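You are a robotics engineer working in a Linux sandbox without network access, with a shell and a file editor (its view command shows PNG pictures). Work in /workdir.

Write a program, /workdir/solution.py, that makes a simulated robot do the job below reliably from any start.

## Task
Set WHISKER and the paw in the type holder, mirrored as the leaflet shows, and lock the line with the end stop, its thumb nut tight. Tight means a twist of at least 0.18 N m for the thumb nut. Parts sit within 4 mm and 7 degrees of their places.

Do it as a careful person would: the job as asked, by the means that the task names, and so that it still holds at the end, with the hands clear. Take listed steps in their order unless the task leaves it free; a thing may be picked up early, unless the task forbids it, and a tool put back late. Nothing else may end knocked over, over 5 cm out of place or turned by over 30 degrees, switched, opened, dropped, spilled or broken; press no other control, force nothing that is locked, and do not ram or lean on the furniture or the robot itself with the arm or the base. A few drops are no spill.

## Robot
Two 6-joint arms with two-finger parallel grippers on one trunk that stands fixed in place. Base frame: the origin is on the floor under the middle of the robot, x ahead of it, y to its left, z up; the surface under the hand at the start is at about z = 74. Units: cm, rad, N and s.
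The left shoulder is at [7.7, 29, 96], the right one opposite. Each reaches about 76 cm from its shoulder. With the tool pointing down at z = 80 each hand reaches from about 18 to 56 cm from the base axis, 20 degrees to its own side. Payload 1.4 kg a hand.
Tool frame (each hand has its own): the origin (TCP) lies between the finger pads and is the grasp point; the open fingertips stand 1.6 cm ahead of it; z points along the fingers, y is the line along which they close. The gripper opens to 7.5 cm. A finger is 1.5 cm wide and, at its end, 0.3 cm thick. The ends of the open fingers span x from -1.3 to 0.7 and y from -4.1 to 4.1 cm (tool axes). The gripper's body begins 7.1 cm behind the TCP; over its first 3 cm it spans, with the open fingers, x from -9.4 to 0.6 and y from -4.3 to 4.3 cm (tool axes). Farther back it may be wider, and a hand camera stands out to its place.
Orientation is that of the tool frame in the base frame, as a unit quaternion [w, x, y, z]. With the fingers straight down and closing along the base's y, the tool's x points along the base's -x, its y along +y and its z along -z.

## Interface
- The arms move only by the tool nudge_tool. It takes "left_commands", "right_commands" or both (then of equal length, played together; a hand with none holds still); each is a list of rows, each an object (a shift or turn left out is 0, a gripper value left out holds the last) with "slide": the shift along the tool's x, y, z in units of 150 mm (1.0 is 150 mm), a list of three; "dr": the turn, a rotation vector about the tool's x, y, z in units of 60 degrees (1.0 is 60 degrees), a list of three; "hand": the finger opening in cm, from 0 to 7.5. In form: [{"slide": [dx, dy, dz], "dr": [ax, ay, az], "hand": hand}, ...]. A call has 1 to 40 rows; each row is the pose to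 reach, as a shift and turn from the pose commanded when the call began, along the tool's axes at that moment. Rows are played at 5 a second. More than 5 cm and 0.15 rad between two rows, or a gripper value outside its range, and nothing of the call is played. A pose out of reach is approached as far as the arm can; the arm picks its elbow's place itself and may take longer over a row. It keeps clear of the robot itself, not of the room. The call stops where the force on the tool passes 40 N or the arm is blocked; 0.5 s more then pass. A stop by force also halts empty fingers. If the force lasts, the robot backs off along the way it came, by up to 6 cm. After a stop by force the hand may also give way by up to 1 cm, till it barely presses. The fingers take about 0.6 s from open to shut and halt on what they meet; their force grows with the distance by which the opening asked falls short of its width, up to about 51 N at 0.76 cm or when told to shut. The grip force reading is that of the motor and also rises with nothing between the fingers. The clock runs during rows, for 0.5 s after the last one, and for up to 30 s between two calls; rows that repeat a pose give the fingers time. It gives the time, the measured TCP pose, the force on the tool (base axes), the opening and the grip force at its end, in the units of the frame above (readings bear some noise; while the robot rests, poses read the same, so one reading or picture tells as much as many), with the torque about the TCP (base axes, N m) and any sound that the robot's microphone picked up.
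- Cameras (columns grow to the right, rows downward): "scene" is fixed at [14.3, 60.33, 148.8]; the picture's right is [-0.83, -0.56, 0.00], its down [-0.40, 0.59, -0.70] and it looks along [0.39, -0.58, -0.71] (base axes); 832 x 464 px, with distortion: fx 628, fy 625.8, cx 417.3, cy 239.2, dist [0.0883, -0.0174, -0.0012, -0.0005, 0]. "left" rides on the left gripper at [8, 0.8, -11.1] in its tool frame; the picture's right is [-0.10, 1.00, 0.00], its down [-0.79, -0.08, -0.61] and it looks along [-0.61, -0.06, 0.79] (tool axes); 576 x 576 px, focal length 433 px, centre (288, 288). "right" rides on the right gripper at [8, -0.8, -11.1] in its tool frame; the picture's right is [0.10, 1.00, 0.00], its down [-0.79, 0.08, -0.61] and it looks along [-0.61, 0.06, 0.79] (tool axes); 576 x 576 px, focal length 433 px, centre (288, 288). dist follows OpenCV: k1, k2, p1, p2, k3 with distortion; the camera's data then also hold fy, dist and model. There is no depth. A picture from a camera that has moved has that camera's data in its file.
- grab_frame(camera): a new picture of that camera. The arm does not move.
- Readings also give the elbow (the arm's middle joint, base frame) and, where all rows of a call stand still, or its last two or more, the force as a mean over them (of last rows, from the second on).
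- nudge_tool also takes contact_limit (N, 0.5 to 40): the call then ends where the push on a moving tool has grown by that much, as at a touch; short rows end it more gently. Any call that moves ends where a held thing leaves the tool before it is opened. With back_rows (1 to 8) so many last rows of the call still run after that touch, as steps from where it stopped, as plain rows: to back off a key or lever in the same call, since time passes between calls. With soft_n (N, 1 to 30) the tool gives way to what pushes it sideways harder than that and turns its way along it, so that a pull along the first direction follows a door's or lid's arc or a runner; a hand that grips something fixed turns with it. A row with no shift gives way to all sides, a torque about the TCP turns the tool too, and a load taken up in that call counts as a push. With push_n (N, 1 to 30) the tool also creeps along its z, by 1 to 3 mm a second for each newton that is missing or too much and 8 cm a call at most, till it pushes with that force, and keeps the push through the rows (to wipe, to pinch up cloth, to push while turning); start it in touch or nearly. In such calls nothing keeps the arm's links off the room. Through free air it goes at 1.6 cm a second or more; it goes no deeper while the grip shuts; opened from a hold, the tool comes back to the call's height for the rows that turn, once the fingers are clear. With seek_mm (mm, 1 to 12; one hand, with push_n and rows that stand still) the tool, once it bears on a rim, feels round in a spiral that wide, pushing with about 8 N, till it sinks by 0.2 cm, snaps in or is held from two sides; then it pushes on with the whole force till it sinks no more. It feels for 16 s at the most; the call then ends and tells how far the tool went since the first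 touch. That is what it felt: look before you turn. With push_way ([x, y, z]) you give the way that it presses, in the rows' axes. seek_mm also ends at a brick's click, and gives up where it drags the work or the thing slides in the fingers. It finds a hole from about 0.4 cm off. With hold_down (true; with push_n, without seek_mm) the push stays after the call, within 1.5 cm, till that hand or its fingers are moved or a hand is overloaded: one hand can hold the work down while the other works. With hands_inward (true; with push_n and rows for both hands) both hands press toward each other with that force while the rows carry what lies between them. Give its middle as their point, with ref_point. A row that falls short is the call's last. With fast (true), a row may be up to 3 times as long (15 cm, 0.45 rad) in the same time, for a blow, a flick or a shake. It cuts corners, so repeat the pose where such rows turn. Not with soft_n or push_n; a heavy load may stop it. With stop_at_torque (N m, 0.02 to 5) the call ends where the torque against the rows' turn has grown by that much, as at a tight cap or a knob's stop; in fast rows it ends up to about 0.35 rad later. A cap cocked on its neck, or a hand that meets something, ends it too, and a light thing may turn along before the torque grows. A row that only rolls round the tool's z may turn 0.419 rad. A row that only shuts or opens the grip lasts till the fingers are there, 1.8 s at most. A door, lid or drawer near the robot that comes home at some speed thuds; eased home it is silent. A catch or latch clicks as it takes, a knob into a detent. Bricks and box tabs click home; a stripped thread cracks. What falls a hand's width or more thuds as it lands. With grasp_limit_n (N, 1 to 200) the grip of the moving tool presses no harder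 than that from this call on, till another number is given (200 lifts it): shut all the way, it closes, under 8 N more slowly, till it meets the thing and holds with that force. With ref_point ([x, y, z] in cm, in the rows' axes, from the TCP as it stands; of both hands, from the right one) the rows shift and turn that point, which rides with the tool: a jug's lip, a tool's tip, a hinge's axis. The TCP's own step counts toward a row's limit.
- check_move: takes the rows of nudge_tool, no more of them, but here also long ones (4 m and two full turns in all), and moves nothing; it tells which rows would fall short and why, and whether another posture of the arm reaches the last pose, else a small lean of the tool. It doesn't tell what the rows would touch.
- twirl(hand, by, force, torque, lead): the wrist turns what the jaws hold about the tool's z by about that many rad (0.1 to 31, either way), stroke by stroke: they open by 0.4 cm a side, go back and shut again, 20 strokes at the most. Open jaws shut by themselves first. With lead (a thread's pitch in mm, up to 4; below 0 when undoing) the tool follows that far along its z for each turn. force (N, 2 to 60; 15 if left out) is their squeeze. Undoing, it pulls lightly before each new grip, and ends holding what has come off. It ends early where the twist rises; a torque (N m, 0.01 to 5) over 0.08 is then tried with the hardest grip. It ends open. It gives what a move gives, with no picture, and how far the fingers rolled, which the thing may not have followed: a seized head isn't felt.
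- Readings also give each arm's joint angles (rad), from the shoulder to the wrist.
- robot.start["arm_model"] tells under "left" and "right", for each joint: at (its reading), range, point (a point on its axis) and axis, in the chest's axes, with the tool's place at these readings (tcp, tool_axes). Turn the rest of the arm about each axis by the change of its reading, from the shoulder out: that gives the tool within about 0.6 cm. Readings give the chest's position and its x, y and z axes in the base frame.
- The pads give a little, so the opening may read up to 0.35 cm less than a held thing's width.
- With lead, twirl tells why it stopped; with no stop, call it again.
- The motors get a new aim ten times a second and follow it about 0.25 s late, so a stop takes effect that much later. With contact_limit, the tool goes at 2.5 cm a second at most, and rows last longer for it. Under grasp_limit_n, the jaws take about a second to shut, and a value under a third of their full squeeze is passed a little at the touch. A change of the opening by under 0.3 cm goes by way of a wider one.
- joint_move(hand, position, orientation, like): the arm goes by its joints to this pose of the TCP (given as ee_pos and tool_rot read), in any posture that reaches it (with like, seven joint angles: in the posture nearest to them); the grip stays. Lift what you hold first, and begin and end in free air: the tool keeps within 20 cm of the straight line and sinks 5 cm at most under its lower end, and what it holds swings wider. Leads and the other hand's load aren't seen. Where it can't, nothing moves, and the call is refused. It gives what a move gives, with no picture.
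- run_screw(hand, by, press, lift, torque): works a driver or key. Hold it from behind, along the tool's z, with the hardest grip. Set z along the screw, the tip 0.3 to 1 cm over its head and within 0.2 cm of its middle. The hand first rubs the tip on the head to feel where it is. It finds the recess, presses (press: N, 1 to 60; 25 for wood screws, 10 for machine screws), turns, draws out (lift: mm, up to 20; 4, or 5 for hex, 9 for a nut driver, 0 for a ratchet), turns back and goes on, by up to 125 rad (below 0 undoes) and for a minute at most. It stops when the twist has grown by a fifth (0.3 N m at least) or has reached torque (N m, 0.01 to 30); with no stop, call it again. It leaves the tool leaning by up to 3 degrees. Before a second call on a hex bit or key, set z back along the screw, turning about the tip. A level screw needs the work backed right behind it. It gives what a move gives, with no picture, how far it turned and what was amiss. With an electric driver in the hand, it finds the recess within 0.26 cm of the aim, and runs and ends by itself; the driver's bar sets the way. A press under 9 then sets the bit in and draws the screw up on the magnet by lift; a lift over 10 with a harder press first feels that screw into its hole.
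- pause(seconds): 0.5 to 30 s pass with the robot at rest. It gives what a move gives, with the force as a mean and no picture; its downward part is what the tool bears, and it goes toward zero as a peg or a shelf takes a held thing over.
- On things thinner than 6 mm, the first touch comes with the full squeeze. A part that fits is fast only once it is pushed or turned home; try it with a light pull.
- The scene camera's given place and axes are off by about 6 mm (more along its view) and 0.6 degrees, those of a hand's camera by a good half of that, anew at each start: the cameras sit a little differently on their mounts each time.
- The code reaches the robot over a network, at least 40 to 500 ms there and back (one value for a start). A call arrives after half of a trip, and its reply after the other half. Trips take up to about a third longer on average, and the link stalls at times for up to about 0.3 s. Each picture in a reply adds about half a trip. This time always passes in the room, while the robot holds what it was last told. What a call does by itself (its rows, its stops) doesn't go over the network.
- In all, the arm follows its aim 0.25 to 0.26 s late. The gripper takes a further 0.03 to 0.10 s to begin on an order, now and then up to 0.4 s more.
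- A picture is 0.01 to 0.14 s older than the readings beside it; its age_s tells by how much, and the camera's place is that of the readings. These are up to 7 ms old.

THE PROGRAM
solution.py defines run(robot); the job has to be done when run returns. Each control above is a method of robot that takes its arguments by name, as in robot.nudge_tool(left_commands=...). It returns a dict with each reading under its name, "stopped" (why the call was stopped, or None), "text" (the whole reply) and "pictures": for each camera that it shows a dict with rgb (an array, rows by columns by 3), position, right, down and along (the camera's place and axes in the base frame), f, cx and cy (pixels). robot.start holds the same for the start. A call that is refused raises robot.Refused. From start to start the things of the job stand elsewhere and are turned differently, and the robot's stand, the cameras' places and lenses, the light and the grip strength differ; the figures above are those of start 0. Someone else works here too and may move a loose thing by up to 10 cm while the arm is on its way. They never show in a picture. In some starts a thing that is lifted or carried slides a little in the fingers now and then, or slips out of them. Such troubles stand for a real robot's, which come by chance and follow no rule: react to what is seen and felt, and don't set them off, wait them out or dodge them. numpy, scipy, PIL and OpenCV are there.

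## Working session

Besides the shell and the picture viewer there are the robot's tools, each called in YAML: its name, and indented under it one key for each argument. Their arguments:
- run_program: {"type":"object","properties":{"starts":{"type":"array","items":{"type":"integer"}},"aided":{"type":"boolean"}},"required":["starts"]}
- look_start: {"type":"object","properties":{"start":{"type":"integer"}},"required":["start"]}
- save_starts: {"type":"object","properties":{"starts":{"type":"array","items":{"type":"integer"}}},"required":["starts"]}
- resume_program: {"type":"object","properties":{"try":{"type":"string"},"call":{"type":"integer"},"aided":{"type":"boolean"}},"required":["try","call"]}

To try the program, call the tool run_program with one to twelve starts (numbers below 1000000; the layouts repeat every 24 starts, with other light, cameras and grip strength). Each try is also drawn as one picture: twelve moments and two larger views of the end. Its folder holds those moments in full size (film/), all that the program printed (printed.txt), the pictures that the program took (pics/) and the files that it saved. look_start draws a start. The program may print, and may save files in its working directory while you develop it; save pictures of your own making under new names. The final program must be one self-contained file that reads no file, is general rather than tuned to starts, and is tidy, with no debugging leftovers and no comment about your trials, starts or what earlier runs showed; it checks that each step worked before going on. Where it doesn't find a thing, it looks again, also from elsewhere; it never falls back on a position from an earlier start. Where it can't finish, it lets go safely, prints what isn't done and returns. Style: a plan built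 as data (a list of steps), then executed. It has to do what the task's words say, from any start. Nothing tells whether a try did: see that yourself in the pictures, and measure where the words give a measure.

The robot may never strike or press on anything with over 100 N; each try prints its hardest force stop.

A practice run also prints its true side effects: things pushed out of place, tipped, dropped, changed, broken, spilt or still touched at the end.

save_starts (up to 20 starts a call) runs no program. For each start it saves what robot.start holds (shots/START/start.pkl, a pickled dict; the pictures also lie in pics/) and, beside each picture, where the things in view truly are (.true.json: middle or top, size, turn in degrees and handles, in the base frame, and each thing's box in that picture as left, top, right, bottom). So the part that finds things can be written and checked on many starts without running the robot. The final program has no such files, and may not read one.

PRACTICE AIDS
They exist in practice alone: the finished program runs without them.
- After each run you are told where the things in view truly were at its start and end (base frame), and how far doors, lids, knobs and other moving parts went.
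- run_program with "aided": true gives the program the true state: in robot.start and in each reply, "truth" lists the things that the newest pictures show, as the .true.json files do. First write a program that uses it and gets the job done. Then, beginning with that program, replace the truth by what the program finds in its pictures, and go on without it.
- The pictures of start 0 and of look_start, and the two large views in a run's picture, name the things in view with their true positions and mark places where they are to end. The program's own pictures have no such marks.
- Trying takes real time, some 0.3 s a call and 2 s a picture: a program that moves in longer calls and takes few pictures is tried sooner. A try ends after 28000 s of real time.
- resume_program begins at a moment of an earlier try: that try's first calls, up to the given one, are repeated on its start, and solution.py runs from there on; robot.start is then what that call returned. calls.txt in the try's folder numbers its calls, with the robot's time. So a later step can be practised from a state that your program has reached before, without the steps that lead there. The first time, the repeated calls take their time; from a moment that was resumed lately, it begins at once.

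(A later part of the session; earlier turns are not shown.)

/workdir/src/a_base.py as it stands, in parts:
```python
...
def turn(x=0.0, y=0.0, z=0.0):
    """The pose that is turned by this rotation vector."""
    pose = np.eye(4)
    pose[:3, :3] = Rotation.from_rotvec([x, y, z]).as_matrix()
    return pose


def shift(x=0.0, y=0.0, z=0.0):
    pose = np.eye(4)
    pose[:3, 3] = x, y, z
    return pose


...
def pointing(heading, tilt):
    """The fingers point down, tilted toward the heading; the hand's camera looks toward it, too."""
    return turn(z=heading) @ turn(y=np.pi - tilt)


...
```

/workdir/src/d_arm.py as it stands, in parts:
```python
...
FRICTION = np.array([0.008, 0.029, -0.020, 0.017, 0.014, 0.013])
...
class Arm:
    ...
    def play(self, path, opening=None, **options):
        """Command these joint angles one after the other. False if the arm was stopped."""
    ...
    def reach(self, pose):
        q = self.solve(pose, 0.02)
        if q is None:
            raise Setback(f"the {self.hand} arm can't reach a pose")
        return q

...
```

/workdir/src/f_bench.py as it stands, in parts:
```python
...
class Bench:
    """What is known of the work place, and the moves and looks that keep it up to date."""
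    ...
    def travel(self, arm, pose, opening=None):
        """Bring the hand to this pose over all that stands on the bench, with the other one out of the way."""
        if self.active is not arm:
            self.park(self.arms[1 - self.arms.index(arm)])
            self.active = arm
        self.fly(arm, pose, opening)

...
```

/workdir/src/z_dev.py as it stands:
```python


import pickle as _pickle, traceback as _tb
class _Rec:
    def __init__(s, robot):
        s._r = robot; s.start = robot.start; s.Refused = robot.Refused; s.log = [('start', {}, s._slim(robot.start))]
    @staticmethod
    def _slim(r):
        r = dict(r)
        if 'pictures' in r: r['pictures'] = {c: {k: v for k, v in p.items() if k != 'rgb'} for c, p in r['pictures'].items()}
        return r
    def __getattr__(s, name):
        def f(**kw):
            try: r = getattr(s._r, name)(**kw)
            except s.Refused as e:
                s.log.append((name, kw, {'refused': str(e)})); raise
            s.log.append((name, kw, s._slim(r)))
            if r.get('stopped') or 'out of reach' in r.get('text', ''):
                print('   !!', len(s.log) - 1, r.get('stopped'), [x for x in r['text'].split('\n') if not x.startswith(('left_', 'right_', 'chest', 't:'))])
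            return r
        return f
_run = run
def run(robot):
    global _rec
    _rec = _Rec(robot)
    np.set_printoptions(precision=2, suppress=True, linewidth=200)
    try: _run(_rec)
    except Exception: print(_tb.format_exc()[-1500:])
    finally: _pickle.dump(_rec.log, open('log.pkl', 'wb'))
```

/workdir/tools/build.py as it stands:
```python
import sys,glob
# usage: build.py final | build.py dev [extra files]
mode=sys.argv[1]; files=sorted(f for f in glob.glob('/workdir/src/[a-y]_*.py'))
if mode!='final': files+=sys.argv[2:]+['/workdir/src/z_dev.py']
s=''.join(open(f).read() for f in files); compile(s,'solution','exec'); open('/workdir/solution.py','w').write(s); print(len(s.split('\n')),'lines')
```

```bash
cd /workdir && ls runs && python3 - <<'E'
import pickle
L=pickle.load(open('runs/009_start27/log.pkl','rb'))
print({k:v for k,v in L[40][2].items() if k!='text'}); print(L[40][2]['text']); print(L[41][2])
E
for r in runs/00[1-7]*; do echo == $r; grep -n "def run" -A28 $r/solution.py | head -0; wc -l $r/calls.txt; done
```

```text
003_start21
004_start21
005_start21
006_start10
006_start19
006_start3
007_start21
008_start24
008_start25
008_start26
008_start27
008_start28
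008_start29
008_start30
008_start31
008_start32
008_start33
008_start34
008_start35
009_start27
{'stopped': None, 't': 101.7, 'left_ee_pos': [38.57, -1.5, 81.34], 'left_tool_rot': [0.014, 0.93, 0.366, -0.017], 'left_wrist_force': [-1.7, 1.0, 0.5], 'left_wrist_torque': [0.03, -0.03, 0.08], 'left_grip_width': 1.77, 'left_gripper_force': 16.3, 'left_joint angles': [0.85, 0.815, 0.0, 1.342, 0.969, 1.529, -1.543], 'left_elbow': [20.0, 14.1, 114.1], 'right_ee_pos': [22.43, -40.04, 97.89], 'right_tool_rot': [-0.003, 0.231, 0.973, 0.014], 'right_wrist_force': [2.1, -1.6, 1.1], 'right_wrist_torque': [0.03, -0.02, 0.04], 'right_grip_width': 7.51, 'right_gripper_force': 0.1, 'right_joint angles': [-0.55, -0.124, 0.0, 1.948, 1.33, 1.546, -0.084], 'right_elbow': [4.89, -29.31, 122.22], "left joints allow a turn about the tool's z of": [0.349, -3.665], 'chest position': [-0.0, 0.01, 95.99], 'chest axes': [[1.0, 0.0, 0.0], [0.0, 1.0, 0.0], [0.0, 0.0, 1.0]], 'truth': [{'name': 'type holder', 'centre': [42.6, 3.1, 76.0], 'size': [19.4, 6.8, 4.0], 'yaw': -136.0, 'tilt': 0, 'foot_top_z': [74.0, 78.0]}, {'name': 'brass w type', 'centre': [38.1, -1.8, 80.0], 'size': [2.2, 1.8, 2.3], 'yaw': -135.0, 'tilt': 2, 'foot_top_z': [78.8, 81.2]}, {'name': 'brass h type', 'centre': [32.2, 21.6, 75.1], 'size': [1.7, 1.8, 2.3], 'yaw': -84.0, 'tilt': 0, 'foot_top_z': [74.0, 76.3]}, {'name': 'brass i type', 'centre': [54.4, 2.5, 75.1], 'size': [1.1, 1.8, 2.3], 'yaw': -155.0, 'tilt': 0, 'foot_top_z': [74.0, 76.3]}, {'name': 'brass s type', 'centre': [50.9, -12.8, 75.1], 'size': [1.4, 1.8, 2.3], 'yaw': -14.0, 'tilt': 0, 'foot_top_z': [74.0, 76.3]}, {'name': 'brass k type', 'centre': [47.7, 20.6, 75.1], 'size': [1.6, 1.8, 2.3], 'yaw': 51.0, 'tilt': 0, 'foot_top_z': [74.0, 76.3]}, {'name': 'brass e type', 'centre':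 [30.4, -4.2, 75.1], 'size': [1.3, 1.8, 2.3], 'yaw': -119.0, 'tilt': 0, 'foot_top_z': [74.0, 76.3]}, {'name': 'brass r type', 'centre': [36.2, -18.1, 75.1], 'size': [1.5, 1.8, 2.3], 'yaw': 11.0, 'tilt': 0, 'foot_top_z': [74.0, 76.3]}, {'name': 'brass paw type', 'centre': [26.9, 1.2, 75.1], 'size': [2.0, 1.8, 2.3], 'yaw': 78.0, 'tilt': 0, 'foot_top_z': [74.0, 76.3]}, {'name': 'end stop', 'centre': [44.4, -19.6, 74.7], 'size': [4.2, 1.8, 1.4], 'yaw': -47.0, 'tilt': 0, 'foot_top_z': [74.0, 75.4]}, {'name': 'thumb nut', 'centre': [36.7, -11.2, 74.8], 'size': [2.7, 2.7, 1.6], 'yaw': 30.0, 'tilt': 0, 'foot_top_z': [74.0, 75.6]}, {'name': 'order box right front ear', 'centre': [33.0, -42.7, 74.1], 'handles': [[33.4, -40.5, 74.1]], 'moves': 'turns', 'axis': [1.0, 0.0, 0.0], 'pivot': [32.9, -45.7, 74.1], 'now': -0.0, 'shut_open': [90.0, 0.0]}, {'name': 'purse', 'centre': [38.1, -27.8, 74.9], 'size': [5.0, 4.2, 1.9], 'yaw': -86.0, 'tilt': 0, 'foot_top_z': [74.0, 75.9]}, {'name': 'collar', 'centre': [30.3, -27.8, 74.8], 'size': [4.2, 4.0, 1.7], 'yaw': 110.0, 'tilt': 0, 'foot_top_z': [74.0, 75.7]}, {'name': 'key case', 'centre': [45.4, -27.8, 74.9], 'size': [5.6, 3.0, 1.8], 'yaw': -95.0, 'tilt': 0, 'foot_top_z': [74.0, 75.8]}, {'name': 'tape measure', 'centre': [52.4, -28.0, 74.8], 'size': [4.6, 4.1, 1.7], 'yaw': -120.0, 'tilt': 0, 'foot_top_z': [74.0, 75.7]}], 'pictures': {}}
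t: 101.7
left_ee_pos: [38.57, -1.5, 81.34]
left_tool_rot: [0.014, 0.93, 0.366, -0.017]
left_wrist_force: [-1.7, 1.0, 0.5]
left_wrist_torque: [0.03, -0.03, 0.08]
left_grip_width: 1.77
left_gripper_force: 16.3
left_joint angles: [0.85, 0.815, 0.0, 1.342, 0.969, 1.529, -1.543]
left_elbow: [20.0, 14.1, 114.1]
right_ee_pos: [22.43, -40.04, 97.89]
right_tool_rot: [-0.003, 0.231, 0.973, 0.014]
right_wrist_force: [2.1, -1.6, 1.1]
right_wrist_torque: [0.03, -0.02, 0.04]
right_grip_width: 7.51
right_gripper_force: 0.1
right_joint angles: [-0.55, -0.124, 0.0, 1.948, 1.33, 1.546, -0.084]
right_elbow: [4.89, -29.31, 122.22]
left joints allow a turn about the tool's z of: [0.349, -3.665]
chest position: [-0.0, 0.01, 95.99]
chest axes: [[1.0, 0.0, 0.0], [0.0, 1.0, 0.0], [0.0, 0.0, 1.0]]
{'stopped': None, 'text': 'taken', 'taken': '', 'truth': [{'name': 'type holder', 'centre': [42.6, 3.1, 76.0], 'size': [19.4, 6.8, 4.0], 'yaw': -136.0, 'tilt': 0, 'foot_top_z': [74.0, 78.0]}, {'name': 'brass w type', 'centre': [38.1, -1.8, 80.0], 'size': [2.2, 1.8, 2.3], 'yaw': -135.0, 'tilt': 2, 'foot_top_z': [78.8, 81.2]}, {'name': 'brass h type', 'centre': [32.2, 21.6, 75.1], 'size': [1.7, 1.8, 2.3], 'yaw': -84.0, 'tilt': 0, 'foot_top_z': [74.0, 76.3]}, {'name': 'brass i type', 'centre': [54.4, 2.5, 75.1], 'size': [1.1, 1.8, 2.3], 'yaw': -155.0, 'tilt': 0, 'foot_top_z': [74.0, 76.3]}, {'name': 'brass s type', 'centre': [50.9, -12.8, 75.1], 'size': [1.4, 1.8, 2.3], 'yaw': -14.0, 'tilt': 0, 'foot_top_z': [74.0, 76.3]}, {'name': 'brass k type', 'centre': [47.7, 20.6, 75.1], 'size': [1.6, 1.8, 2.3], 'yaw': 51.0, 'tilt': 0, 'foot_top_z': [74.0, 76.3]}, {'name': 'brass e type', 'centre': [30.4, -4.2, 75.1], 'size': [1.3, 1.8, 2.3], 'yaw': -119.0, 'tilt': 0, 'foot_top_z': [74.0, 76.3]}, {'name': 'brass r type',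 'centre': [36.2, -18.1, 75.1], 'size': [1.5, 1.8, 2.3], 'yaw': 11.0, 'tilt': 0, 'foot_top_z': [74.0, 76.3]}, {'name': 'brass paw type', 'centre': [26.9, 1.2, 75.1], 'size': [2.0, 1.8, 2.3], 'yaw': 78.0, 'tilt': 0, 'foot_top_z': [74.0, 76.3]}, {'name': 'end stop', 'centre': [44.4, -19.6, 74.7], 'size': [4.2, 1.8, 1.4], 'yaw': -47.0, 'tilt': 0, 'foot_top_z': [74.0, 75.4]}, {'name': 'thumb nut', 'centre': [36.7, -11.2, 74.8], 'size': [2.7, 2.7, 1.6], 'yaw': 30.0, 'tilt': 0, 'foot_top_z': [74.0, 75.6]}, {'name': 'order box right front ear', 'centre': [33.0, -42.7, 74.1], 'handles': [[33.4, -40.5, 74.1]], 'moves': 'turns', 'axis': [1.0, 0.0, 0.0], 'pivot': [32.9, -45.7, 74.1], 'now': -0.0, 'shut_open': [90.0, 0.0]}, {'name': 'purse', 'centre': [38.1, -27.8, 74.9], 'size': [5.0, 4.2, 1.9], 'yaw': -86.0, 'tilt': 0, 'foot_top_z': [74.0, 75.9]}, {'name': 'collar', 'centre': [30.3, -27.8, 74.8], 'size': [4.2, 4.0, 1.7], 'yaw': 110.0, 'tilt': 0, 'foot_top_z': [74.0, 75.7]}, {'name': 'key case', 'centre': [45.4, -27.8, 74.9], 'size': [5.6, 3.0, 1.8], 'yaw': -95.0, 'tilt': 0, 'foot_top_z': [74.0, 75.8]}, {'name': 'tape measure', 'centre': [52.4, -28.0, 74.8], 'size': [4.6, 4.1, 1.7], 'yaw': -120.0, 'tilt': 0, 'foot_top_z': [74.0, 75.7]}], 'pictures': {'left': {'position': array([45.26,  3.77, 92.19]), 'right': array([ 0.6062, -0.7951,  0.0182]), 'down': array([-0.6166, -0.4554,  0.6423]), 'along': array([-0.5024, -0.4005, -0.7662]), 'f': 433.3, 'cx': 288.0, 'cy': 288.0, 'age_s': 0.1}}}
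== runs/003_start21
== runs/004_start21
27 runs/004_start21/calls.txt
== runs/005_start21
177 runs/005_start21/calls.txt
== runs/006_start10
65 runs/006_start10/calls.txt
== runs/006_start19
74 runs/006_start19/calls.txt
== runs/006_start3
63 runs/006_start3/calls.txt
== runs/007_start21
145 runs/007_start21/calls.txtgrep: runs/003_start21/solution.py: No such file or directory
wc: runs/003_start21/calls.txt: No such file or directory
```

```bash
cd /workdir && cat runs/005_start21/solution.py | tail -70; echo ......; cat runs/007_start21/solution.py | tail -60
```

```text
        if hand is not None: row['hand']=hand
        rows.append(row)
    return rows

J6=[0,1,3,4,5,6]
class Kin:
    def __init__(s,start,h):
        m=start['arm_model'][h]
        s.at=np.array(m['at'])[J6]; s.rng=np.array(m['range'])[J6]
        s.pt=np.array(m['point'])[J6]+np.round(start['chest position'],1); s.ax=np.array(m['axis'])[J6]
        s.ax/=np.linalg.norm(s.ax,axis=1)[:,None]
        u,_,v=np.linalg.svd(np.array(m['tool_axes']).T)
        s.T0=T_(u@v,np.array(m['tcp'])+np.round(start['chest position'],1))
    def fk(s,q,jac=False):
        T=np.eye(4); A=[];P=[]
        for i in range(6):
            A.append(T[:3,:3]@s.ax[i]); P.append(T[:3,:3]@s.pt[i]+T[:3,3])
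            R=rv(s.ax[i]*(q[i]-s.at[i])); T=T@T_(R,s.pt[i]-R@s.pt[i])
        T=T@s.T0
        if not jac: return T
        A=np.array(A);P=np.array(P)
        return T,np.vstack([np.cross(A,T[:3,3]-P).T,A.T])
    def ik(s,B,q=None):
        q=s.at.copy() if q is None else np.array(q,float)
        for _ in range(50):
            T,J=s.fk(q,True)
            e=np.r_[B[:3,3]-T[:3,3],20*logr(B[:3,:3]@T[:3,:3].T)]
            if np.abs(e).max()<1e-5: break
            J=J*np.array([1,1,1,20,20,20])[:,None]
            dq=np.linalg.solve(J.T@J+1e-3*np.eye(6),J.T@e)
            q+=dq*min(1,0.4/np.abs(dq).max())
        return q
def joints(r,h): return np.array(r[h+'_joint angles'])[J6]
def row_of(A,B,hand=None):
    D=inv(A)@B
    row={'slide':list(D[:3,3]/15),'dr':list(logr(D[:3,:3])/np.radians(60))}
    if hand is not None: row['hand']=hand
    return row
import pickle
def run(robot):
    r=robot.start
    h='left'; K=Kin(r,h)
    log=[]
    B=T_(DOWN,[42,15,88])
    r=robot.joint_move(hand=h,position=[42,15,88],orientation=[0,0,1,0])
    print(r['text'])
    cmd=B; qc=K.ik(B)
    def goq(q,tag,hold=0,n=None):
        nonlocal cmd,qc,r
        n=n or int(max(1,np.ceil(np.abs(q-qc).max()/0.05)))
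        Ts=[K.fk(qc+(q-qc)*k/n) for k in list(range(1,n+1))+[n]*hold]
        r=robot.nudge_tool(**{h+'_commands':[row_of(cmd,T) for T in Ts]})
        cmd=Ts[-1]; qc=q.copy()
        rec(tag)
    def rec(tag):
        log.append(dict(tag=tag,qc=qc.copy(),cmd=cmd,r={k:v for k,v in r.items() if k not in('truth','pictures')}))
    rec('start')
    q0=qc.copy()
    for j in range(6):
        st=[0.008,0.008,0.008,0.012,0.012,0.012][j]
        for k in [1,2,3,4,5,6,5,4,3,2,1,0,-1,-2,-3,-4,-5,-6,-4,-2,0]:
            q=q0.copy(); q[j]+=k*st
            goq(q,f'j{j}')
    rng=np.random.default_rng(0)
    for k in range(40):
        B=T_(Rz(rng.uniform(-0.8,0.8))@rv([0,rng.uniform(-0.4,0.1),0])@DOWN,[rng.uniform(28,48),rng.uniform(5,35),rng.uniform(84,92)])
        goq(K.ik(B,qc),'rand')
        if k%4==0:
            r=robot.pause(seconds=2); rec('pause')
    pickle.dump((robot.start['arm_model'],robot.start['chest position'],log),open('log.pkl','wb'))
......
class Rig:
    def __init__(s,robot):
        s.robot=robot; s.r=robot.start; s.cmd={}; s.q={}; s.log=[]; s.shots=[]
    def jm(s,h,B):
        x,y,z,w=Rot.from_matrix(B[:3,:3]).as_quat()
        s.r=s.robot.joint_move(hand=h,position=list(B[:3,3]),orientation=[w,x,y,z])
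        s.cmd[h]=B; s.q[h]=ik(B,h); s.rec(h,'jm')
    def rec(s,h,tag):
        s.log.append(dict(tag=tag,h=h,qc=s.q[h].copy(),cmd=s.cmd[h],r={k:v for k,v in s.r.items() if k not in('pictures',)}))
    def play(s,h,qs,hand=None,tag='',**kw):
        Ts=[fk(q,h) for q in qs]
        s.r=s.robot.nudge_tool(**{h+'_commands':[row_of(s.cmd[h],T,hand) for T in Ts]},**kw)
        s.cmd[h]=Ts[-1]; s.q[h]=np.array(qs[-1]); s.rec(h,tag)
        if s.r['stopped'] or 'out of reach' in s.r['text']: print('!!',s.r['stopped'],[x for x in s.r['text'].split('\n') if not x.startswith(('left_','right_','chest'))])
    def go(s,h,B,hand=None,hold=0,step=3.,**kw):
        q=ik(B,h); q0=s.q[h]
        n=int(max(1,np.ceil(np.abs(q-q0).max()/0.07),np.ceil(np.linalg.norm(B[:3,3]-s.cmd[h][:3,3])/step)))
        qs=[q0+(q-q0)*k/n for k in list(range(1,n+1))+[n]*hold]
        for i in range(0,len(qs),40): s.play(h,qs[i:i+40],hand,**kw)
    def shot(s,cam,tag=''):
        g=s.robot.grab_frame(camera=cam)
        s.shots.append(dict(tag=tag,cam=cam,pic=g['pictures'][cam],truth=g.get('truth'),r={k:v for k,v in s.r.items() if k not in('pictures','truth')},qc=dict(s.q)))
        return g['pictures'][cam]
    def save(s): pickle.dump(dict(log=s.log,shots=s.shots),open('data.pkl','wb'))

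def run(robot):
    g=Rig(robot); rng=np.random.default_rng(1)
    T={t['name']:t for t in robot.start['truth']}
    PARK={'left':T_(Rz(0.5)@DOWN,[30,48,98]),'right':T_(Rz(-0.5)@DOWN,[30,-48,98])}
    g.jm('right',PARK['right']); g.jm('left',PARK['left'])
    # side view of the left fingers from the right hand
    g.go('left',T_(Rz(0.0)@DOWN,[42,14,92]),hand=0)
    for R,p in [(Rz(np.pi/2)@Ry(-0.9)@DOWN,[42,6,88]),(Rz(np.pi/2)@Ry(-0.9)@DOWN,[42,9,88])]:
        B=T_(R,p); print(ik(B,'right'))
        g.go('right',B); g.shot('right','side')
    g.go('left',T_(Rz(0.0)@DOWN,[42,14,92]),hand=0); g.shot('left','shut')
    g.go('right',T_(R,[42,0,92]))
    g.go('right',PARK['right'])
    # dither trials
    h='left'
    band=np.array([8,29,20,17,14,13])*1e-3
    for trial in range(24):
        B=T_(Rz(rng.uniform(-1.2,0.8))@DOWN,[rng.uniform(34,48),rng.uniform(12,32),rng.uniform(82,84)])
        g.go(h,B,tag='far'); q=ik(B,h)
        mode=trial%4
        amp=[np.linspace(2.0,0.4,8),np.linspace(1.5,0.7,12),np.linspace(2.5,0.8,16),np.repeat(np.linspace(1.3,0.4,6),2)][mode]
        sg=np.array([(-1)**(k//2 if mode==3 else k) for k in range(len(amp))])
        for it in range(4):
            qs=[q+band*np.array([1,1,-1,1,1,1])*a*s_ for a,s_ in zip(amp,sg)]+[q]
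            g.play(h,qs,tag=f'dither {trial} {mode} {it}')
            g.log[-1]['goal']=ik(B,h)
            q=q+(ik(B,h)-joints(g.r,h))
    # push the holder
    H=T['type holder']; hy=np.radians(H['yaw']); hc=np.array(H['centre'])
    n=Rz(hy)@[0,-1,0]
    p=hc+n*6; p[2]=84; g.go(h,T_(DOWN,p)); p[2]=76.6; g.go(h,T_(DOWN,p)); print(g.r['left_ee_pos'])
    for k in range(10):
        p=p-n*1.0; g.go(h,T_(DOWN,p),tag='push'); print(g.r['left_ee_pos'],g.r['left_wrist_force'],[t['centre']+[t['yaw']] for t in g.r['truth'] if t['name']=='type holder'])
    p=p+n; p[2]=86; g.go(h,T_(DOWN,p)); g.shot(h)
    g.save()
```

```bash
cd /workdir && head -150 runs/005_start21/printed.txt | cut -c1-150
```

```text
t: 1.0
left_ee_pos: [41.01, 15.69, 87.74]
left_tool_rot: [-0.018, 0.004, 1.0, 0.005]
left_wrist_force: [-6.8, 2.9, -2.1]
left_wrist_torque: [0.06, 0.02, -0.07]
left_grip_width: 7.51
left_gripper_force: 0.0
left_joint angles: [0.349, 0.66, 0.0, 1.361, 1.157, 1.567, 0.34]
left_elbow: [23.1, 23.8, 116.9]
right_ee_pos: [26.02, -7.3, 97.87]
right_tool_rot: [-0.003, -0.008, 1.0, 0.007]
right_wrist_force: [-0.4, 0.4, 0.5]
right_wrist_torque: [-0.03, 0.02, 0.0]
right_grip_width: 7.51
right_gripper_force: 0.1
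right_joint angles: [0.744, 0.23, 0.0, 1.574, 1.332, 1.557, 0.726]
right_elbow: [11.91, -24.61, 121.71]
chest position: [-0.02, 0.01, 96.02]
chest axes: [[1.0, 0.0, 0.0], [0.0, 1.0, 0.0], [0.0, 0.0, 1.0]]
```

```bash
cd /workdir && python3 - <<'E'
import pickle,numpy as np
np.set_printoptions(precision=0,suppress=True,linewidth=220)
am,cp,log=pickle.load(open('runs/005_start21/log.pkl','rb'))
J6=[0,1,3,4,5,6]
q0=log[0]['qc']
for j in range(6):
    L=[l for l in log if l['tag']==f'j{j}']
    print(j,'cmd ',np.array([(l['qc'][j]-q0[j])*1e3 for l in L]))
    print(j,'read',np.array([(l['r']['left_joint angles'][J6[j]]-q0[j])*1e3 for l in L]))
D=pickle.load(open('runs/007_start21/data.pkl','rb'))
for l in D['log']:
    if l['tag'].startswith('dither') and int(l['tag'].split()[1])<12:
        q=np.array(l['r']['left_joint angles'])[J6]
        print(l['tag'],'cmd-read',(l['qc']-q)*1e3,'goal-read',(l['goal']-q)*1e3)
E
```

```text
0 cmd  [  8.  16.  24.  32.  40.  48.  40.  32.  24.  16.   8.   0.  -8. -16. -24. -32. -40. -48. -32. -16.   0.]
0 read [ -1.  10.  15.  24.  29.  39.  39.  36.  32.  24.  17.   8.   1.  -8. -16. -25. -32. -41. -36. -27. -11.]
1 cmd  [  8.  16.  24.  32.  40.  48.  40.  32.  24.  16.   8.   0.  -8. -16. -24. -32. -40. -48. -32. -16.   0.]
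1 read [ -5.  -5.   1.   8.  16.  23.  23.  22.  22.  22.  22.  20.  20.  16.  11.   6.  -8. -12. -12. -12. -10.]
2 cmd  [  8.  16.  24.  32.  40.  48.  40.  32.  24.  16.   8.   0.  -8. -16. -24. -32. -40. -48. -32. -16.   0.]
2 read [  6.   6.   9.  20.  27.  30.  30.  28.  28.  28.  25.   6. -10. -10. -12. -27. -29. -41. -41. -41. -21.]
3 cmd  [ 12.  24.  36.  48.  60.  72.  60.  48.  36.  24.  12.   0. -12. -24. -36. -48. -60. -72. -48. -24.   0.]
3 read [  5.  12.  26.  38.  52.  64.  62.  61.  57.  47.  38.  17.  10.  -4.  -9. -25. -41. -46. -46. -32.  -9.]
4 cmd  [ 12.  24.  36.  48.  60.  72.  60.  48.  36.  24.  12.   0. -12. -24. -36. -48. -60. -72. -48. -24.   0.]
4 read [  0.   9.  22.  33.  47.  57.  57.  56.  50.  36.  28.  12.   7. -11. -16. -33. -40. -58. -60. -39. -16.]
5 cmd  [ 12.  24.  36.  48.  60.  72.  60.  48.  36.  24.  12.   0. -12. -24. -36. -48. -60. -72. -48. -24.   0.]
5 read [  1.  10.  19.  36.  45.  60.  62.  60.  50.  36.  25.  13.   1.  -6. -18. -30. -41. -57. -55. -39. -15.]
dither 0 0 0 cmd-read [-4. -2. -5. -1. -0. -5.] goal-read [-4. -2. -5. -1. -0. -5.]
dither 0 0 1 cmd-read [-4. -3. -5. -3. -0. -8.] goal-read [ 0. -2. -1. -1. -0. -2.]
dither 0 0 2 cmd-read [-4. -5. -6.  3. -1. -6.] goal-read [ 0. -2. -1.  6. -0.  2.]
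dither 0 0 3 cmd-read [-4. -6. -5.  1. -3. -4.] goal-read [ 0. -2.  0. -2. -2.  2.]
dither 1 1 0 cmd-read [ -4. -19.   9.  -5.  -5.  -7.] goal-read [ -4. -19.   9.  -5.  -5.  -7.]
dither 1 1 1 cmd-read [ -5. -17.   3.  -2.  -5.  -3.] goal-read [-1.  2. -5.  3. -0.  3.]
dither 1 1 2 cmd-read [ -5. -13.  -2.  -1.  -4.  -2.] goal-read [ 1.  4. -5.  2.  2.  1.]
dither 1 1 3 cmd-read [-2. -9. -4. -1. -2.  2.] goal-read [ 3.  4. -2. -0.  2.  3.]
dither 2 2 0 cmd-read [-2. -4. -2.  1. -2. -1.] goal-read [-2. -4. -2.  1. -2. -1.]
dither 2 2 1 cmd-read [-1. -6. -2.  2. -4. -1.] goal-read [ 2. -2. -0.  1. -2. -0.]
dither 2 2 2 cmd-read [-1. -4. -2. -2. -3. -2.] goal-read [-0.  3. -0. -3.  2. -0.]
dither 2 2 3 cmd-read [ 0. -1. -7.  2. -1. -2.] goal-read [ 2.  3. -5.  4.  2. -0.]
dither 3 3 0 cmd-read [-1. -7. -6.  2. -2. -2.] goal-read [-1. -7. -6.  2. -2. -2.]
dither 3 3 1 cmd-read [ 1. -5. -9.  1. -0. -1.] goal-read [ 1.  2. -3. -0.  2.  2.]
dither 3 3 2 cmd-read [-0. -8. -7.  3. -3. -1.] goal-read [-1. -2.  2.  2. -2. -0.]
dither 3 3 3 cmd-read [ -1.  -4. -10.   3.   1.  -1.] goal-read [-1.  4. -3. -0.  4. -0.]
dither 4 0 0 cmd-read [ 4. -8. -5. -3. -0. -5.] goal-read [ 4. -8. -5. -3. -0. -5.]
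dither 4 0 1 cmd-read [  2. -13.   2.  -5.  -2.  -5.] goal-read [-1. -6.  8. -1. -2. -0.]
dither 4 0 2 cmd-read [  4. -14.   1.  -1.  -5.  -4.] goal-read [ 2. -1. -1.  4. -2.  2.]
dither 4 0 3 cmd-read [  4. -15.   5.  -3.  -3.   0.] goal-read [-0. -1.  4. -1.  2.  4.]
dither 5 1 0 cmd-read [ -4. -12.  -1.  -3.  -2.   7.] goal-read [ -4. -12.  -1.  -3.  -2.   7.]
dither 5 1 1 cmd-read [ -5. -15.  -0.  -1.  -4.   7.] goal-read [-1. -3.  1.  3. -2. -0.]
dither 5 1 2 cmd-read [ -5. -13.  -3.   3.  -7.   3.] goal-read [-1.  2. -3.  4. -2. -4.]
dither 5 1 3 cmd-read [ -6. -11.  -5.   2.  -7.  -1.] goal-read [-1.  2. -1. -1. -0. -4.]
dither 6 2 0 cmd-read [ -2.  -6. -11.   6.  -3.  -0.] goal-read [ -2.  -6. -11.   6.  -3.  -0.]
dither 6 2 1 cmd-read [-5. -8. -9.  2. -3. -1.] goal-read [-2. -1.  3. -5. -0. -1.]
dither 6 2 2 cmd-read [-3. -7. -6.  4. -2. -3.] goal-read [ 2.  1.  3.  2.  2. -1.]
dither 6 2 3 cmd-read [-2. -8. -4.  3. -2. -3.] goal-read [ 2. -1.  3. -1. -0. -0.]
dither 7 3 0 cmd-read [ 1. -5.  1.  0. -0. -6.] goal-read [ 1. -5.  1.  0. -0. -6.]
dither 7 3 1 cmd-read [-0. -7. -5.  2. -0. -6.] goal-read [-2. -3. -6.  2. -0.  1.]
dither 7 3 2 cmd-read [  1.  -7. -12.   5.   1.  -1.] goal-read [ 1.  0. -8.  3.  2.  5.]
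dither 7 3 3 cmd-read [  1.  -5. -13.   6.  -1.  -1.] goal-read [ 0.  2. -1.  0. -2. -0.]
dither 8 0 0 cmd-read [ -6. -13.  -9.   1.  -3.   1.] goal-read [ -6. -13.  -9.   1.  -3.   1.]
dither 8 0 1 cmd-read [ -6. -20.  -5.  -2.  -5.   2.] goal-read [ 0. -7.  5. -2. -2.  1.]
dither 8 0 2 cmd-read [ -5. -20.  -2.  -1.  -8.   1.] goal-read [ 0.  0.  3.  1. -2. -2.]
dither 8 0 3 cmd-read [ -4. -16.  -1.  -2.  -6.  -1.] goal-read [ 1.  3.  1. -1.  2. -2.]
dither 9 1 0 cmd-read [  2. -15.  -0.  -2.   2.  -7.] goal-read [  2. -15.  -0.  -2.   2.  -7.]
dither 9 1 1 cmd-read [ -0. -16.  -2.   0.   2.  -7.] goal-read [-2. -1. -2.  3. -0.  0.]
dither 9 1 2 cmd-read [ -0. -17.  -2.  -2.   1.  -7.] goal-read [-0. -1.  1. -2. -0.  0.]
dither 9 1 3 cmd-read [ -1. -17.  -1.  -2.   1.  -7.] goal-read [-0. -1.  1. -0. -0.  0.]
dither 10 2 0 cmd-read [-4. -7. -6.  1. -2.  1.] goal-read [-4. -7. -6.  1. -2.  1.]
dither 10 2 1 cmd-read [-4. -9. -9.  3. -2. -2.] goal-read [ 1. -3. -3.  3. -0. -4.]
dither 10 2 2 cmd-read [ -3.  -9. -11.   6.  -5.   1.] goal-read [ 1.  0. -1.  3. -2.  3.]
dither 10 2 3 cmd-read [ -2.  -7. -10.   4.  -3.  -2.] goal-read [ 1.  2.  1. -1.  2. -3.]
dither 11 3 0 cmd-read [-1. -2. -2. -1. -0. -1.] goal-read [-1. -2. -2. -1. -0. -1.]
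dither 11 3 1 cmd-read [-1. -3. -9.  3. -2. -3.] goal-read [-1. -0. -7.  4. -2. -2.]
dither 11 3 2 cmd-read [-3. -1. -9.  3. -3. -4.] goal-read [-2.  2.  0. -0. -0. -1.]
dither 11 3 3 cmd-read [-2. -5. -4.  3. -1. -5.] goal-read [ 1. -3.  5. -0.  2. -1.]
```

```bash
cd /workdir && sed -i 's/    pose\[:3, :3\] = Rotation.from_rotvec(\[x, y, z\]).as_matrix()/    pose[:3, :3] = cv2.Rodrigues(np.array([x, y, z], float))[0]/' src/a_base.py && cat > exp/dither.py <<'E'

def run(robot):
    bench=Bench(robot); np.set_printoptions(precision=0)
    for arm,poses in zip(bench.arms,([(36,22,84,0,0),(46,8,84,-1.8,0)],[(34,-12,84,1.8,0),(52,-8,84,0.4,0.5)])):
        for x,y,z,h,t in poses:
            P=shift(x,y,z)@pointing(h,t); bench.travel(arm,P); q=arm.reach(P); print(arm.hand,x,y)
            for A in (0,1.2,1.8,2.4,3.0):
                e=[]
                for d in (1,-1):
                    s=np.sign(FRICTION)*d*0.06
                    arm.play([q-s,q-s,q-s,q-s*0.6,q-s*0.3,q,q]+[q+d*FRICTION*A*(-1)**k for k in range(9)]+[q])
                    e.append((arm.joints-q)*1e3)
                print('  A',A,'over',(e[0]-e[1])/2*np.sign(FRICTION),'mid',(e[0]+e[1])/2)
E
python3 tools/build.py dev exp/dither.py
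```

```text
1149 lines
```

run_program:
  starts: [27,28,29]

```text
start 27: the program ran to its end; ended at 228 s after 46 calls; force stops 0; side effects: none; picture: runs/010_start27/film.png
truly, at the start (base frame, cm): type holder middle [42.6, 3.1, 76.0], turned -136.0 degrees; brass w type middle [36.1, 18.4, 75.1], turned -100.0 degrees; brass h type middle [32.2, 21.6, 75.1], turned -84.0 degrees; brass i type middle [54.4, 2.5, 75.1], turned -155.0 degrees; brass s type middle [50.9, -12.8, 75.1], turned -14.0 degrees; brass k type middle [47.7, 20.6, 75.1], turned 51.0 degrees; brass e type middle [30.4, -4.2, 75.1], turned -119.0 degrees; brass r type middle [36.2, -18.1, 75.1], turned 11.0 degrees; brass paw type middle [26.9, 1.2, 75.1], turned 78.0 degrees; end stop middle [44.4, -19.6, 74.7], turned -47.0 degrees; thumb nut middle [36.7, -11.2, 74.8], turned 30.0 degrees; collar middle [30.3, -27.8, 74.8], turned 110.0 degrees; purse middle [38.1, -27.8, 74.9], turned -86.0 degrees; key case middle [45.4, -27.8, 74.9], turned -95.0 degrees; black leather ring middle [39.8, 34.0, 74.6], turned -90.0 degrees; steel pommel middle [47.3, 33.5, 74.6], turned -90.0 degrees
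truly, at the end (base frame, cm): type holder middle [42.6, 3.1, 76.0], turned -136.0 degrees; brass w type middle [36.1, 18.4, 75.1], turned -100.0 degrees; brass h type middle [32.2, 21.6, 75.1], turned -84.0 degrees; brass i type middle [54.4, 2.5, 75.1], turned -155.0 degrees; brass s type middle [50.9, -12.8, 75.1], turned -14.0 degrees; brass k type middle [47.7, 20.6, 75.1], turned 51.0 degrees; brass e type middle [30.4, -4.2, 75.1], turned -119.0 degrees; brass r type middle [36.2, -18.1, 75.1], turned 11.0 degrees; brass paw type middle [26.9, 1.2, 75.1], turned 78.0 degrees; end stop middle [44.4, -19.6, 74.7], turned -47.0 degrees; thumb nut middle [36.7, -11.2, 74.8], turned 30.0 degrees; type leaflet middle [71.1, 1.7, 87.3], turned -96.0 degrees; tape measure middle [52.4, -28.0, 74.8], turned -120.0 degrees; key case middle [45.4, -27.8, 74.9], turned -95.0 degrees; toy mouse middle [59.3, -27.8, 74.9], turned -110.0 degrees; black leather ring middle [32.3, 40.5, 74.6], turned -90.0 degrees
truly, parts that move: order box wall top turns from 90 (shut) to 0 (open) degrees: -0 at the start, -0 to -0 on the way, -0 at the end; order box front wall turns from 90 (shut) to 0 (open) degrees: -0 at the start, -0 to -0 on the way, -0 at the end; order box inner wall turns from 90 (shut) to 0 (open) degrees: -0 at the start, -0 to -0 on the way, -0 at the end
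left 36 22
  A 0 over [ -6. -21. -16. -12. -15. -15.] mid [-3.  3.  3. -1.  1. -2.]
  A 1.2 over [ -2.  -2.  -5.  -4.  -8. -10.] mid [-3.  4.  1. -0.  1. -1.]
  A 1.8 over [-1.  5.  1.  1. -4. -8.] mid [-2.  2.  5. -1.  2. -3.]
  A 2.4 over [ 2. 25. 19. 11.  3.  2.] mid [ 1.  2.  7. -3. -0.  1.]
  A 3.0 over [ 6. 27. 19. 10.  5.  7.] mid [-1.  3.  3. -0. -1.  0.]
left 46 8
  A 0 over [ -6. -28.  -9.  -6. -12. -16.] mid [-2.  6.  1.  0.  2.  2.]
  A 1.2 over [ -3. -11.  -6.  -4.  -7.  -8.] mid [-1.  7.  0.  1. -2. -0.]
  A 1.8 over [ 1.  1.  7.  2. -0. -2.] mid [ 1.  3.  4. -1.  1.  2.]
  A 2.4 over [2. 7. 9. 7. 2. 2.] mid [-1.  7.  0.  1. -1. -0.]
  A 3.0 over [ 5. 29. 23. 11.  4.  5.] mid [-1.  9. -1. -0. -1. -0.]
right 34 -12
  A 0 over [ -6. -20. -12.  -6.  -9. -16.] mid [-1.  3.  3. -2. -1.  0.]
  A 1.2 over [-3. -2. -2. -0. -4. -8.] mid [ 1.  3.  3.  1. -1.  0.]
  A 1.8 over [-2.  4.  1.  4. -0. -8.] mid [ 2.  1.  4. -1.  1.  2.]
  A 2.4 over [-1. 25. 18.  9.  3.  0.] mid [-0.  6.  0. -0. -1.  2.]
  A 3.0 over [ 4. 29. 22. 13.  9.  6.] mid [-0.  8.  0. -3.  0. -1.]
right 52 -8
  A 0 over [ -4. -29. -23. -19.  -7. -13.] mid [  0.   5.  13. -10.  -1.  -1.]
  A 1.2 over [ -2. -15.  -2.   1.  -3.  -7.] mid [ 0.  6.  2.  0. -1. -0.]
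  A 1.8 over [ 1. -3.  2.  0.  1. -3.] mid [-1.  5.  5. -1. -0. -1.]
  A 2.4 over [ 0. 13. 14.  7.  4.  1.] mid [-1.  4. -1.  3. -0.  0.]
  A 3.0 over [ 3. 28. 18.  8.  8.  5.] mid [-0.  3.  2.  0. -1.  1.]

start 28: the program ran to its end; ended at 214 s after 46 calls; force stops 0; side effects: none; picture: runs/010_start28/film.png
truly, at the start (base frame, cm): type holder middle [40.6, 14.8, 76.0], turned -111.0 degrees; brass w type middle [28.4, 35.9, 75.1], turned 47.0 degrees; brass h type middle [52.3, 14.2, 75.1], turned 179.0 degrees; brass i type middle [28.8, 28.0, 75.1], turned 22.0 degrees; brass s type middle [47.8, -6.7, 75.1], turned 67.0 degrees; brass k type middle [52.9, 32.2, 75.1], turned 89.0 degrees; brass e type middle [44.9, -1.9, 75.1], turned 121.0 degrees; brass r type middle [44.0, 30.2, 75.1], turned 138.0 degrees; brass paw type middle [31.2, 6.1, 75.1], turned -109.0 degrees; end stop middle [52.2, 19.1, 74.7], turned -122.0 degrees; thumb nut middle [38.6, -1.7, 74.8], turned -64.0 degrees; collar middle [30.3, -12.8, 74.8], turned 110.0 degrees; purse middle [38.1, -12.8, 74.9], turned -86.0 degrees; key case middle [45.4, -12.8, 74.9], turned -95.0 degrees; order box inner wall middle [44.8, -21.9, 74.1], turned to -0.0 degrees (shut 90.0, open 0.0); order box right front ear middle [33.0, -27.7, 74.1], turned to -0.0 degrees (shut 90.0, open 0.0)
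truly, at the end (base frame, cm): type holder middle [40.6, 14.8, 76.0], turned -111.0 degrees; brass w type middle [28.4, 35.9, 75.1], turned 47.0 degrees; brass h type middle [52.3, 14.2, 75.1], turned 179.0 degrees; brass i type middle [28.8, 28.0, 75.1], turned 22.0 degrees; brass s type middle [47.8, -6.7, 75.1], turned 67.0 degrees; brass k type middle [52.9, 32.2, 75.1], turned 89.0 degrees; brass e type middle [44.9, -1.9, 75.1], turned 121.0 degrees; brass r type middle [44.0, 30.2, 75.1], turned 138.0 degrees; brass paw type middle [31.2, 6.1, 75.1], turned -109.0 degrees; end stop middle [52.2, 19.1, 74.7], turned -122.0 degrees; thumb nut middle [38.6, -1.7, 74.8], turned -64.0 degrees; tape measure middle [52.4, -13.0, 74.8], turned -120.0 degrees; key case middle [45.4, -12.8, 74.9], turned -95.0 degrees; toy mouse middle [59.3, -12.8, 74.9], turned -110.0 degrees; purse middle [38.1, -12.8, 74.9], turned -86.0 degrees; order box inner wall middle [44.8, -21.9, 74.1], turned to -0.0 degrees (shut 90.0, open 0.0)
truly, parts that move: order box inner wall turns from 90 (shut) to 0 (open) degrees: -0 at the start, -0 to -0 on the way, -0 at the end; order box right front ear turns from 90 (shut) to 0 (open) degrees: -0 at the start, -0 to -0 on the way, -0 at the end; order box front wall turns from 90 (shut) to 0 (open) degrees: -0 at the start, -0 to -0 on the way, -0 at the end
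left 36 22
  A 0 over [ -8. -23. -14. -14. -14. -15.] mid [ 1.  4.  5. -3.  2.  3.]
  A 1.2 over [-4. -8. -4. -3. -6. -6.] mid [-0.  4.  2.  2.  1. -0.]
  A 1.8 over [-2.  5.  6.  2. -1. -1.] mid [ 0.  3.  4.  0.  1. -1.]
  A 2.4 over [-1. 21. 16.  5.  4.  1.] mid [ 0.  6.  1.  2. -0. -2.]
  A 3.0 over [-1. 33. 22.  9.  7.  5.] mid [-0.  6.  1.  1.  1. -0.]
left 46 8
  A 0 over [ -4. -26. -18. -16. -11. -10.] mid [-0.  2. 11. -7.  1.  1.]
  A 1.2 over [ -5. -10.   5.  -1.  -3.  -5.] mid [-1.  8. -1.  2. -1. -2.]
  A 1.8 over [-2. -0.  1. -0. -1.  1.] mid [ 1.  6.  5. -2.  1.  0.]
  A 2.4 over [-1.  9. 16.  4.  5.  1.] mid [-1.  4.  8. -5. -2. -0.]
  A 3.0 over [ 2. 24. 26. 10.  9.  8.] mid [ 1.  6. -1. -0. -0.  3.]
right 34 -12
  A 0 over [ -6. -26. -19. -13. -14.  -9.] mid [-2.  0.  5. -1. -4. -0.]
  A 1.2 over [-3. -4. -2. -0. -6. -3.] mid [ 0.  4.  1.  1. -3.  1.]
  A 1.8 over [-1.  8.  6.  3. -1. -1.] mid [ 1.  2.  1.  5. -0.  2.]
  A 2.4 over [-1. 23. 16.  8.  2.  2.] mid [ 1.  1.  5. -3. -0.  5.]
  A 3.0 over [-1. 29. 20. 11.  5.  3.] mid [ 1.  5.  3. -1.  0.  1.]
right 52 -8
  A 0 over [ -4. -29. -19. -15. -12. -10.] mid [-1.  3.  1.  5. -2.  0.]
  A 1.2 over [ -2. -14.  -5.  -5.  -5.  -3.] mid [-1.  7.  5. -3. -3.  2.]
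  A 1.8 over [-2.  0.  9.  3. -2.  0.] mid [-2.  8. -2.  6. -4.  1.]
  A 2.4 over [ 1. 13. 20.  5.  3.  3.] mid [-2.  5.  0.  1.  0. -2.]
  A 3.0 over [ 3. 21. 17.  7.  5.  7.] mid [ 2.  4. 10. -2.  2.  4.]

start 29: the program ran to its end; ended at 209 s after 46 calls; force stops 0; side effects: none; picture: runs/010_start29/film.png
truly, at the start (base frame, cm): type holder middle [46.4, 32.0, 76.0], turned 178.0 degrees; brass w type middle [40.6, 16.3, 75.1], turned -35.0 degrees; brass h type middle [44.7, 2.7, 75.1], turned -6.0 degrees; brass i type middle [40.8, 47.5, 75.1], turned -80.0 degrees; brass s type middle [44.3, 21.7, 75.1], turned 141.0 degrees; brass k type middle [32.0, 12.0, 75.1], turned 107.0 degrees; brass e type middle [62.4, 6.0, 75.1], turned 11.0 degrees; brass r type middle [32.1, 34.2, 75.1], turned -84.0 degrees; brass paw type middle [62.6, 22.6, 75.1], turned -117.0 degrees; end stop middle [35.7, 41.4, 74.7], turned 22.0 degrees; thumb nut middle [58.9, 11.4, 74.8], turned 120.0 degrees; order box right side middle [38.0, -38.9, 74.1], turned to 0.0 degrees (shut 90.0, open 0.0); order box right front ear middle [38.0, -27.7, 74.1], turned to -0.0 degrees (shut 90.0, open 0.0); order box right back ear middle [38.0, -50.0, 74.1], turned to 0.0 degrees (shut 90.0, open 0.0); order box middle [49.8, -38.9, 74.1], turned 180.0 degrees; order box front wall middle [49.8, -27.7, 74.1], turned to -0.0 degrees (shut 90.0, open 0.0)
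truly, at the end (base frame, cm): type holder middle [46.4, 32.0, 76.0], turned 178.0 degrees; brass w type middle [40.6, 16.3, 75.1], turned -35.0 degrees; brass h type middle [44.7, 2.7, 75.1], turned -6.0 degrees; brass i type middle [40.8, 47.5, 75.1], turned -80.0 degrees; brass s type middle [44.3, 21.7, 75.1], turned 141.0 degrees; brass k type middle [32.0, 12.0, 75.1], turned 107.0 degrees; brass e type middle [62.4, 6.0, 75.1], turned 11.0 degrees; brass r type middle [32.1, 34.2, 75.1], turned -84.0 degrees; brass paw type middle [62.6, 22.6, 75.1], turned -117.0 degrees; end stop middle [35.7, 41.4, 74.7], turned 22.0 degrees; thumb nut middle [58.9, 11.4, 74.8], turned 120.0 degrees; key case middle [50.4, -12.8, 74.9], turned -95.0 degrees; tape measure middle [57.4, -13.0, 74.8], turned -120.0 degrees; purse middle [43.1, -12.8, 74.9], turned -86.0 degrees; toy mouse middle [64.3, -12.8, 74.9], turned -110.0 degrees; order box inner wall middle [49.8, -21.9, 74.1], turned to -0.0 degrees (shut 90.0, open 0.0)
truly, parts that move: order box right side turns from 90 (shut) to 0 (open) degrees: 0 at the start, 0 to 0 on the way, 0 at the end; order box right front ear turns from 90 (shut) to 0 (open) degrees: -0 at the start, -0 to -0 on the way, -0 at the end; order box right back ear turns from 90 (shut) to 0 (open) degrees: 0 at the start, 0 to 0 on the way, 0 at the end; order box front wall turns from 90 (shut) to 0 (open) degrees: -0 at the start, -0 to -0 on the way, -0 at the end; order box inner wall turns from 90 (shut) to 0 (open) degrees: -0 at the start, -0 to -0 on the way, -0 at the end
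left 36 22
  A 0 over [ -6. -22. -14. -12. -14. -15.] mid [1. 3. 5. 0. 2. 0.]
  A 1.2 over [-1. -2.  1. -1. -6. -6.] mid [ 1.  5.  2. -0. -0.  0.]
  A 1.8 over [ 1.  3.  2.  1. -1. -3.] mid [ 1.  2.  5. -1.  2. -1.]
  A 2.4 over [ 0. 23. 16.  5.  3.  2.] mid [-2.  2.  4. -1.  1.  0.]
  A 3.0 over [ 3. 27. 17.  8.  4.  4.] mid [1. 3. 0. 2. 1. 2.]
left 46 8
  A 0 over [ -5. -30. -17. -15. -13. -10.] mid [-1.  2.  7. -1. -2.  0.]
  A 1.2 over [ -3. -10.   2.  -3.  -6.  -6.] mid [ 0.  0. 13. -3. -2. -1.]
  A 1.8 over [-0. -4. -4. -2. -3. -3.] mid [-0.  3.  3.  0. -0. -0.]
  A 2.4 over [ 2.  7. 12.  3.  4.  4.] mid [ 0.  7. -0. -1.  2.  3.]
  A 3.0 over [ 3. 23. 23.  8.  6.  6.] mid [ 2. 11. -8.  6. -1.  3.]
right 34 -12
  A 0 over [ -5. -27. -18. -14. -13. -16.] mid [ 3.  2.  6. -4.  1.  2.]
  A 1.2 over [-1. -5. -3. -1. -5. -4.] mid [-0.  3.  2.  1. -1. -0.]
  A 1.8 over [-0.  4.  4.  3. -2. -1.] mid [ 1.  3.  7. -2. -0.  1.]
  A 2.4 over [ 0. 22. 20. 11.  3.  2.] mid [0. 5. 0. 0. 1. 1.]
  A 3.0 over [ 5. 31. 20. 12.  9.  7.] mid [-1.  3.  5. -4.  1.  1.]
right 52 -8
  A 0 over [ -4. -27. -22. -20. -11. -14.] mid [-1. -2. 10. -5.  3. -2.]
  A 1.2 over [ -2. -11.  -0.  -2.  -4.  -5.] mid [-1.  7.  6. -1. -0. -2.]
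  A 1.8 over [-1. -3. 11.  7. -3. -2.] mid [-0.  7. -2.  2.  0. -0.]
  A 2.4 over [ 1.  7. 11.  3.  4.  2.] mid [-0.  9. -1.  2. -2. -2.]
  A 3.0 over [ 4. 23. 26. 15.  7.  6.] mid [-0. 10.  1.  1.  0. -1.]
```

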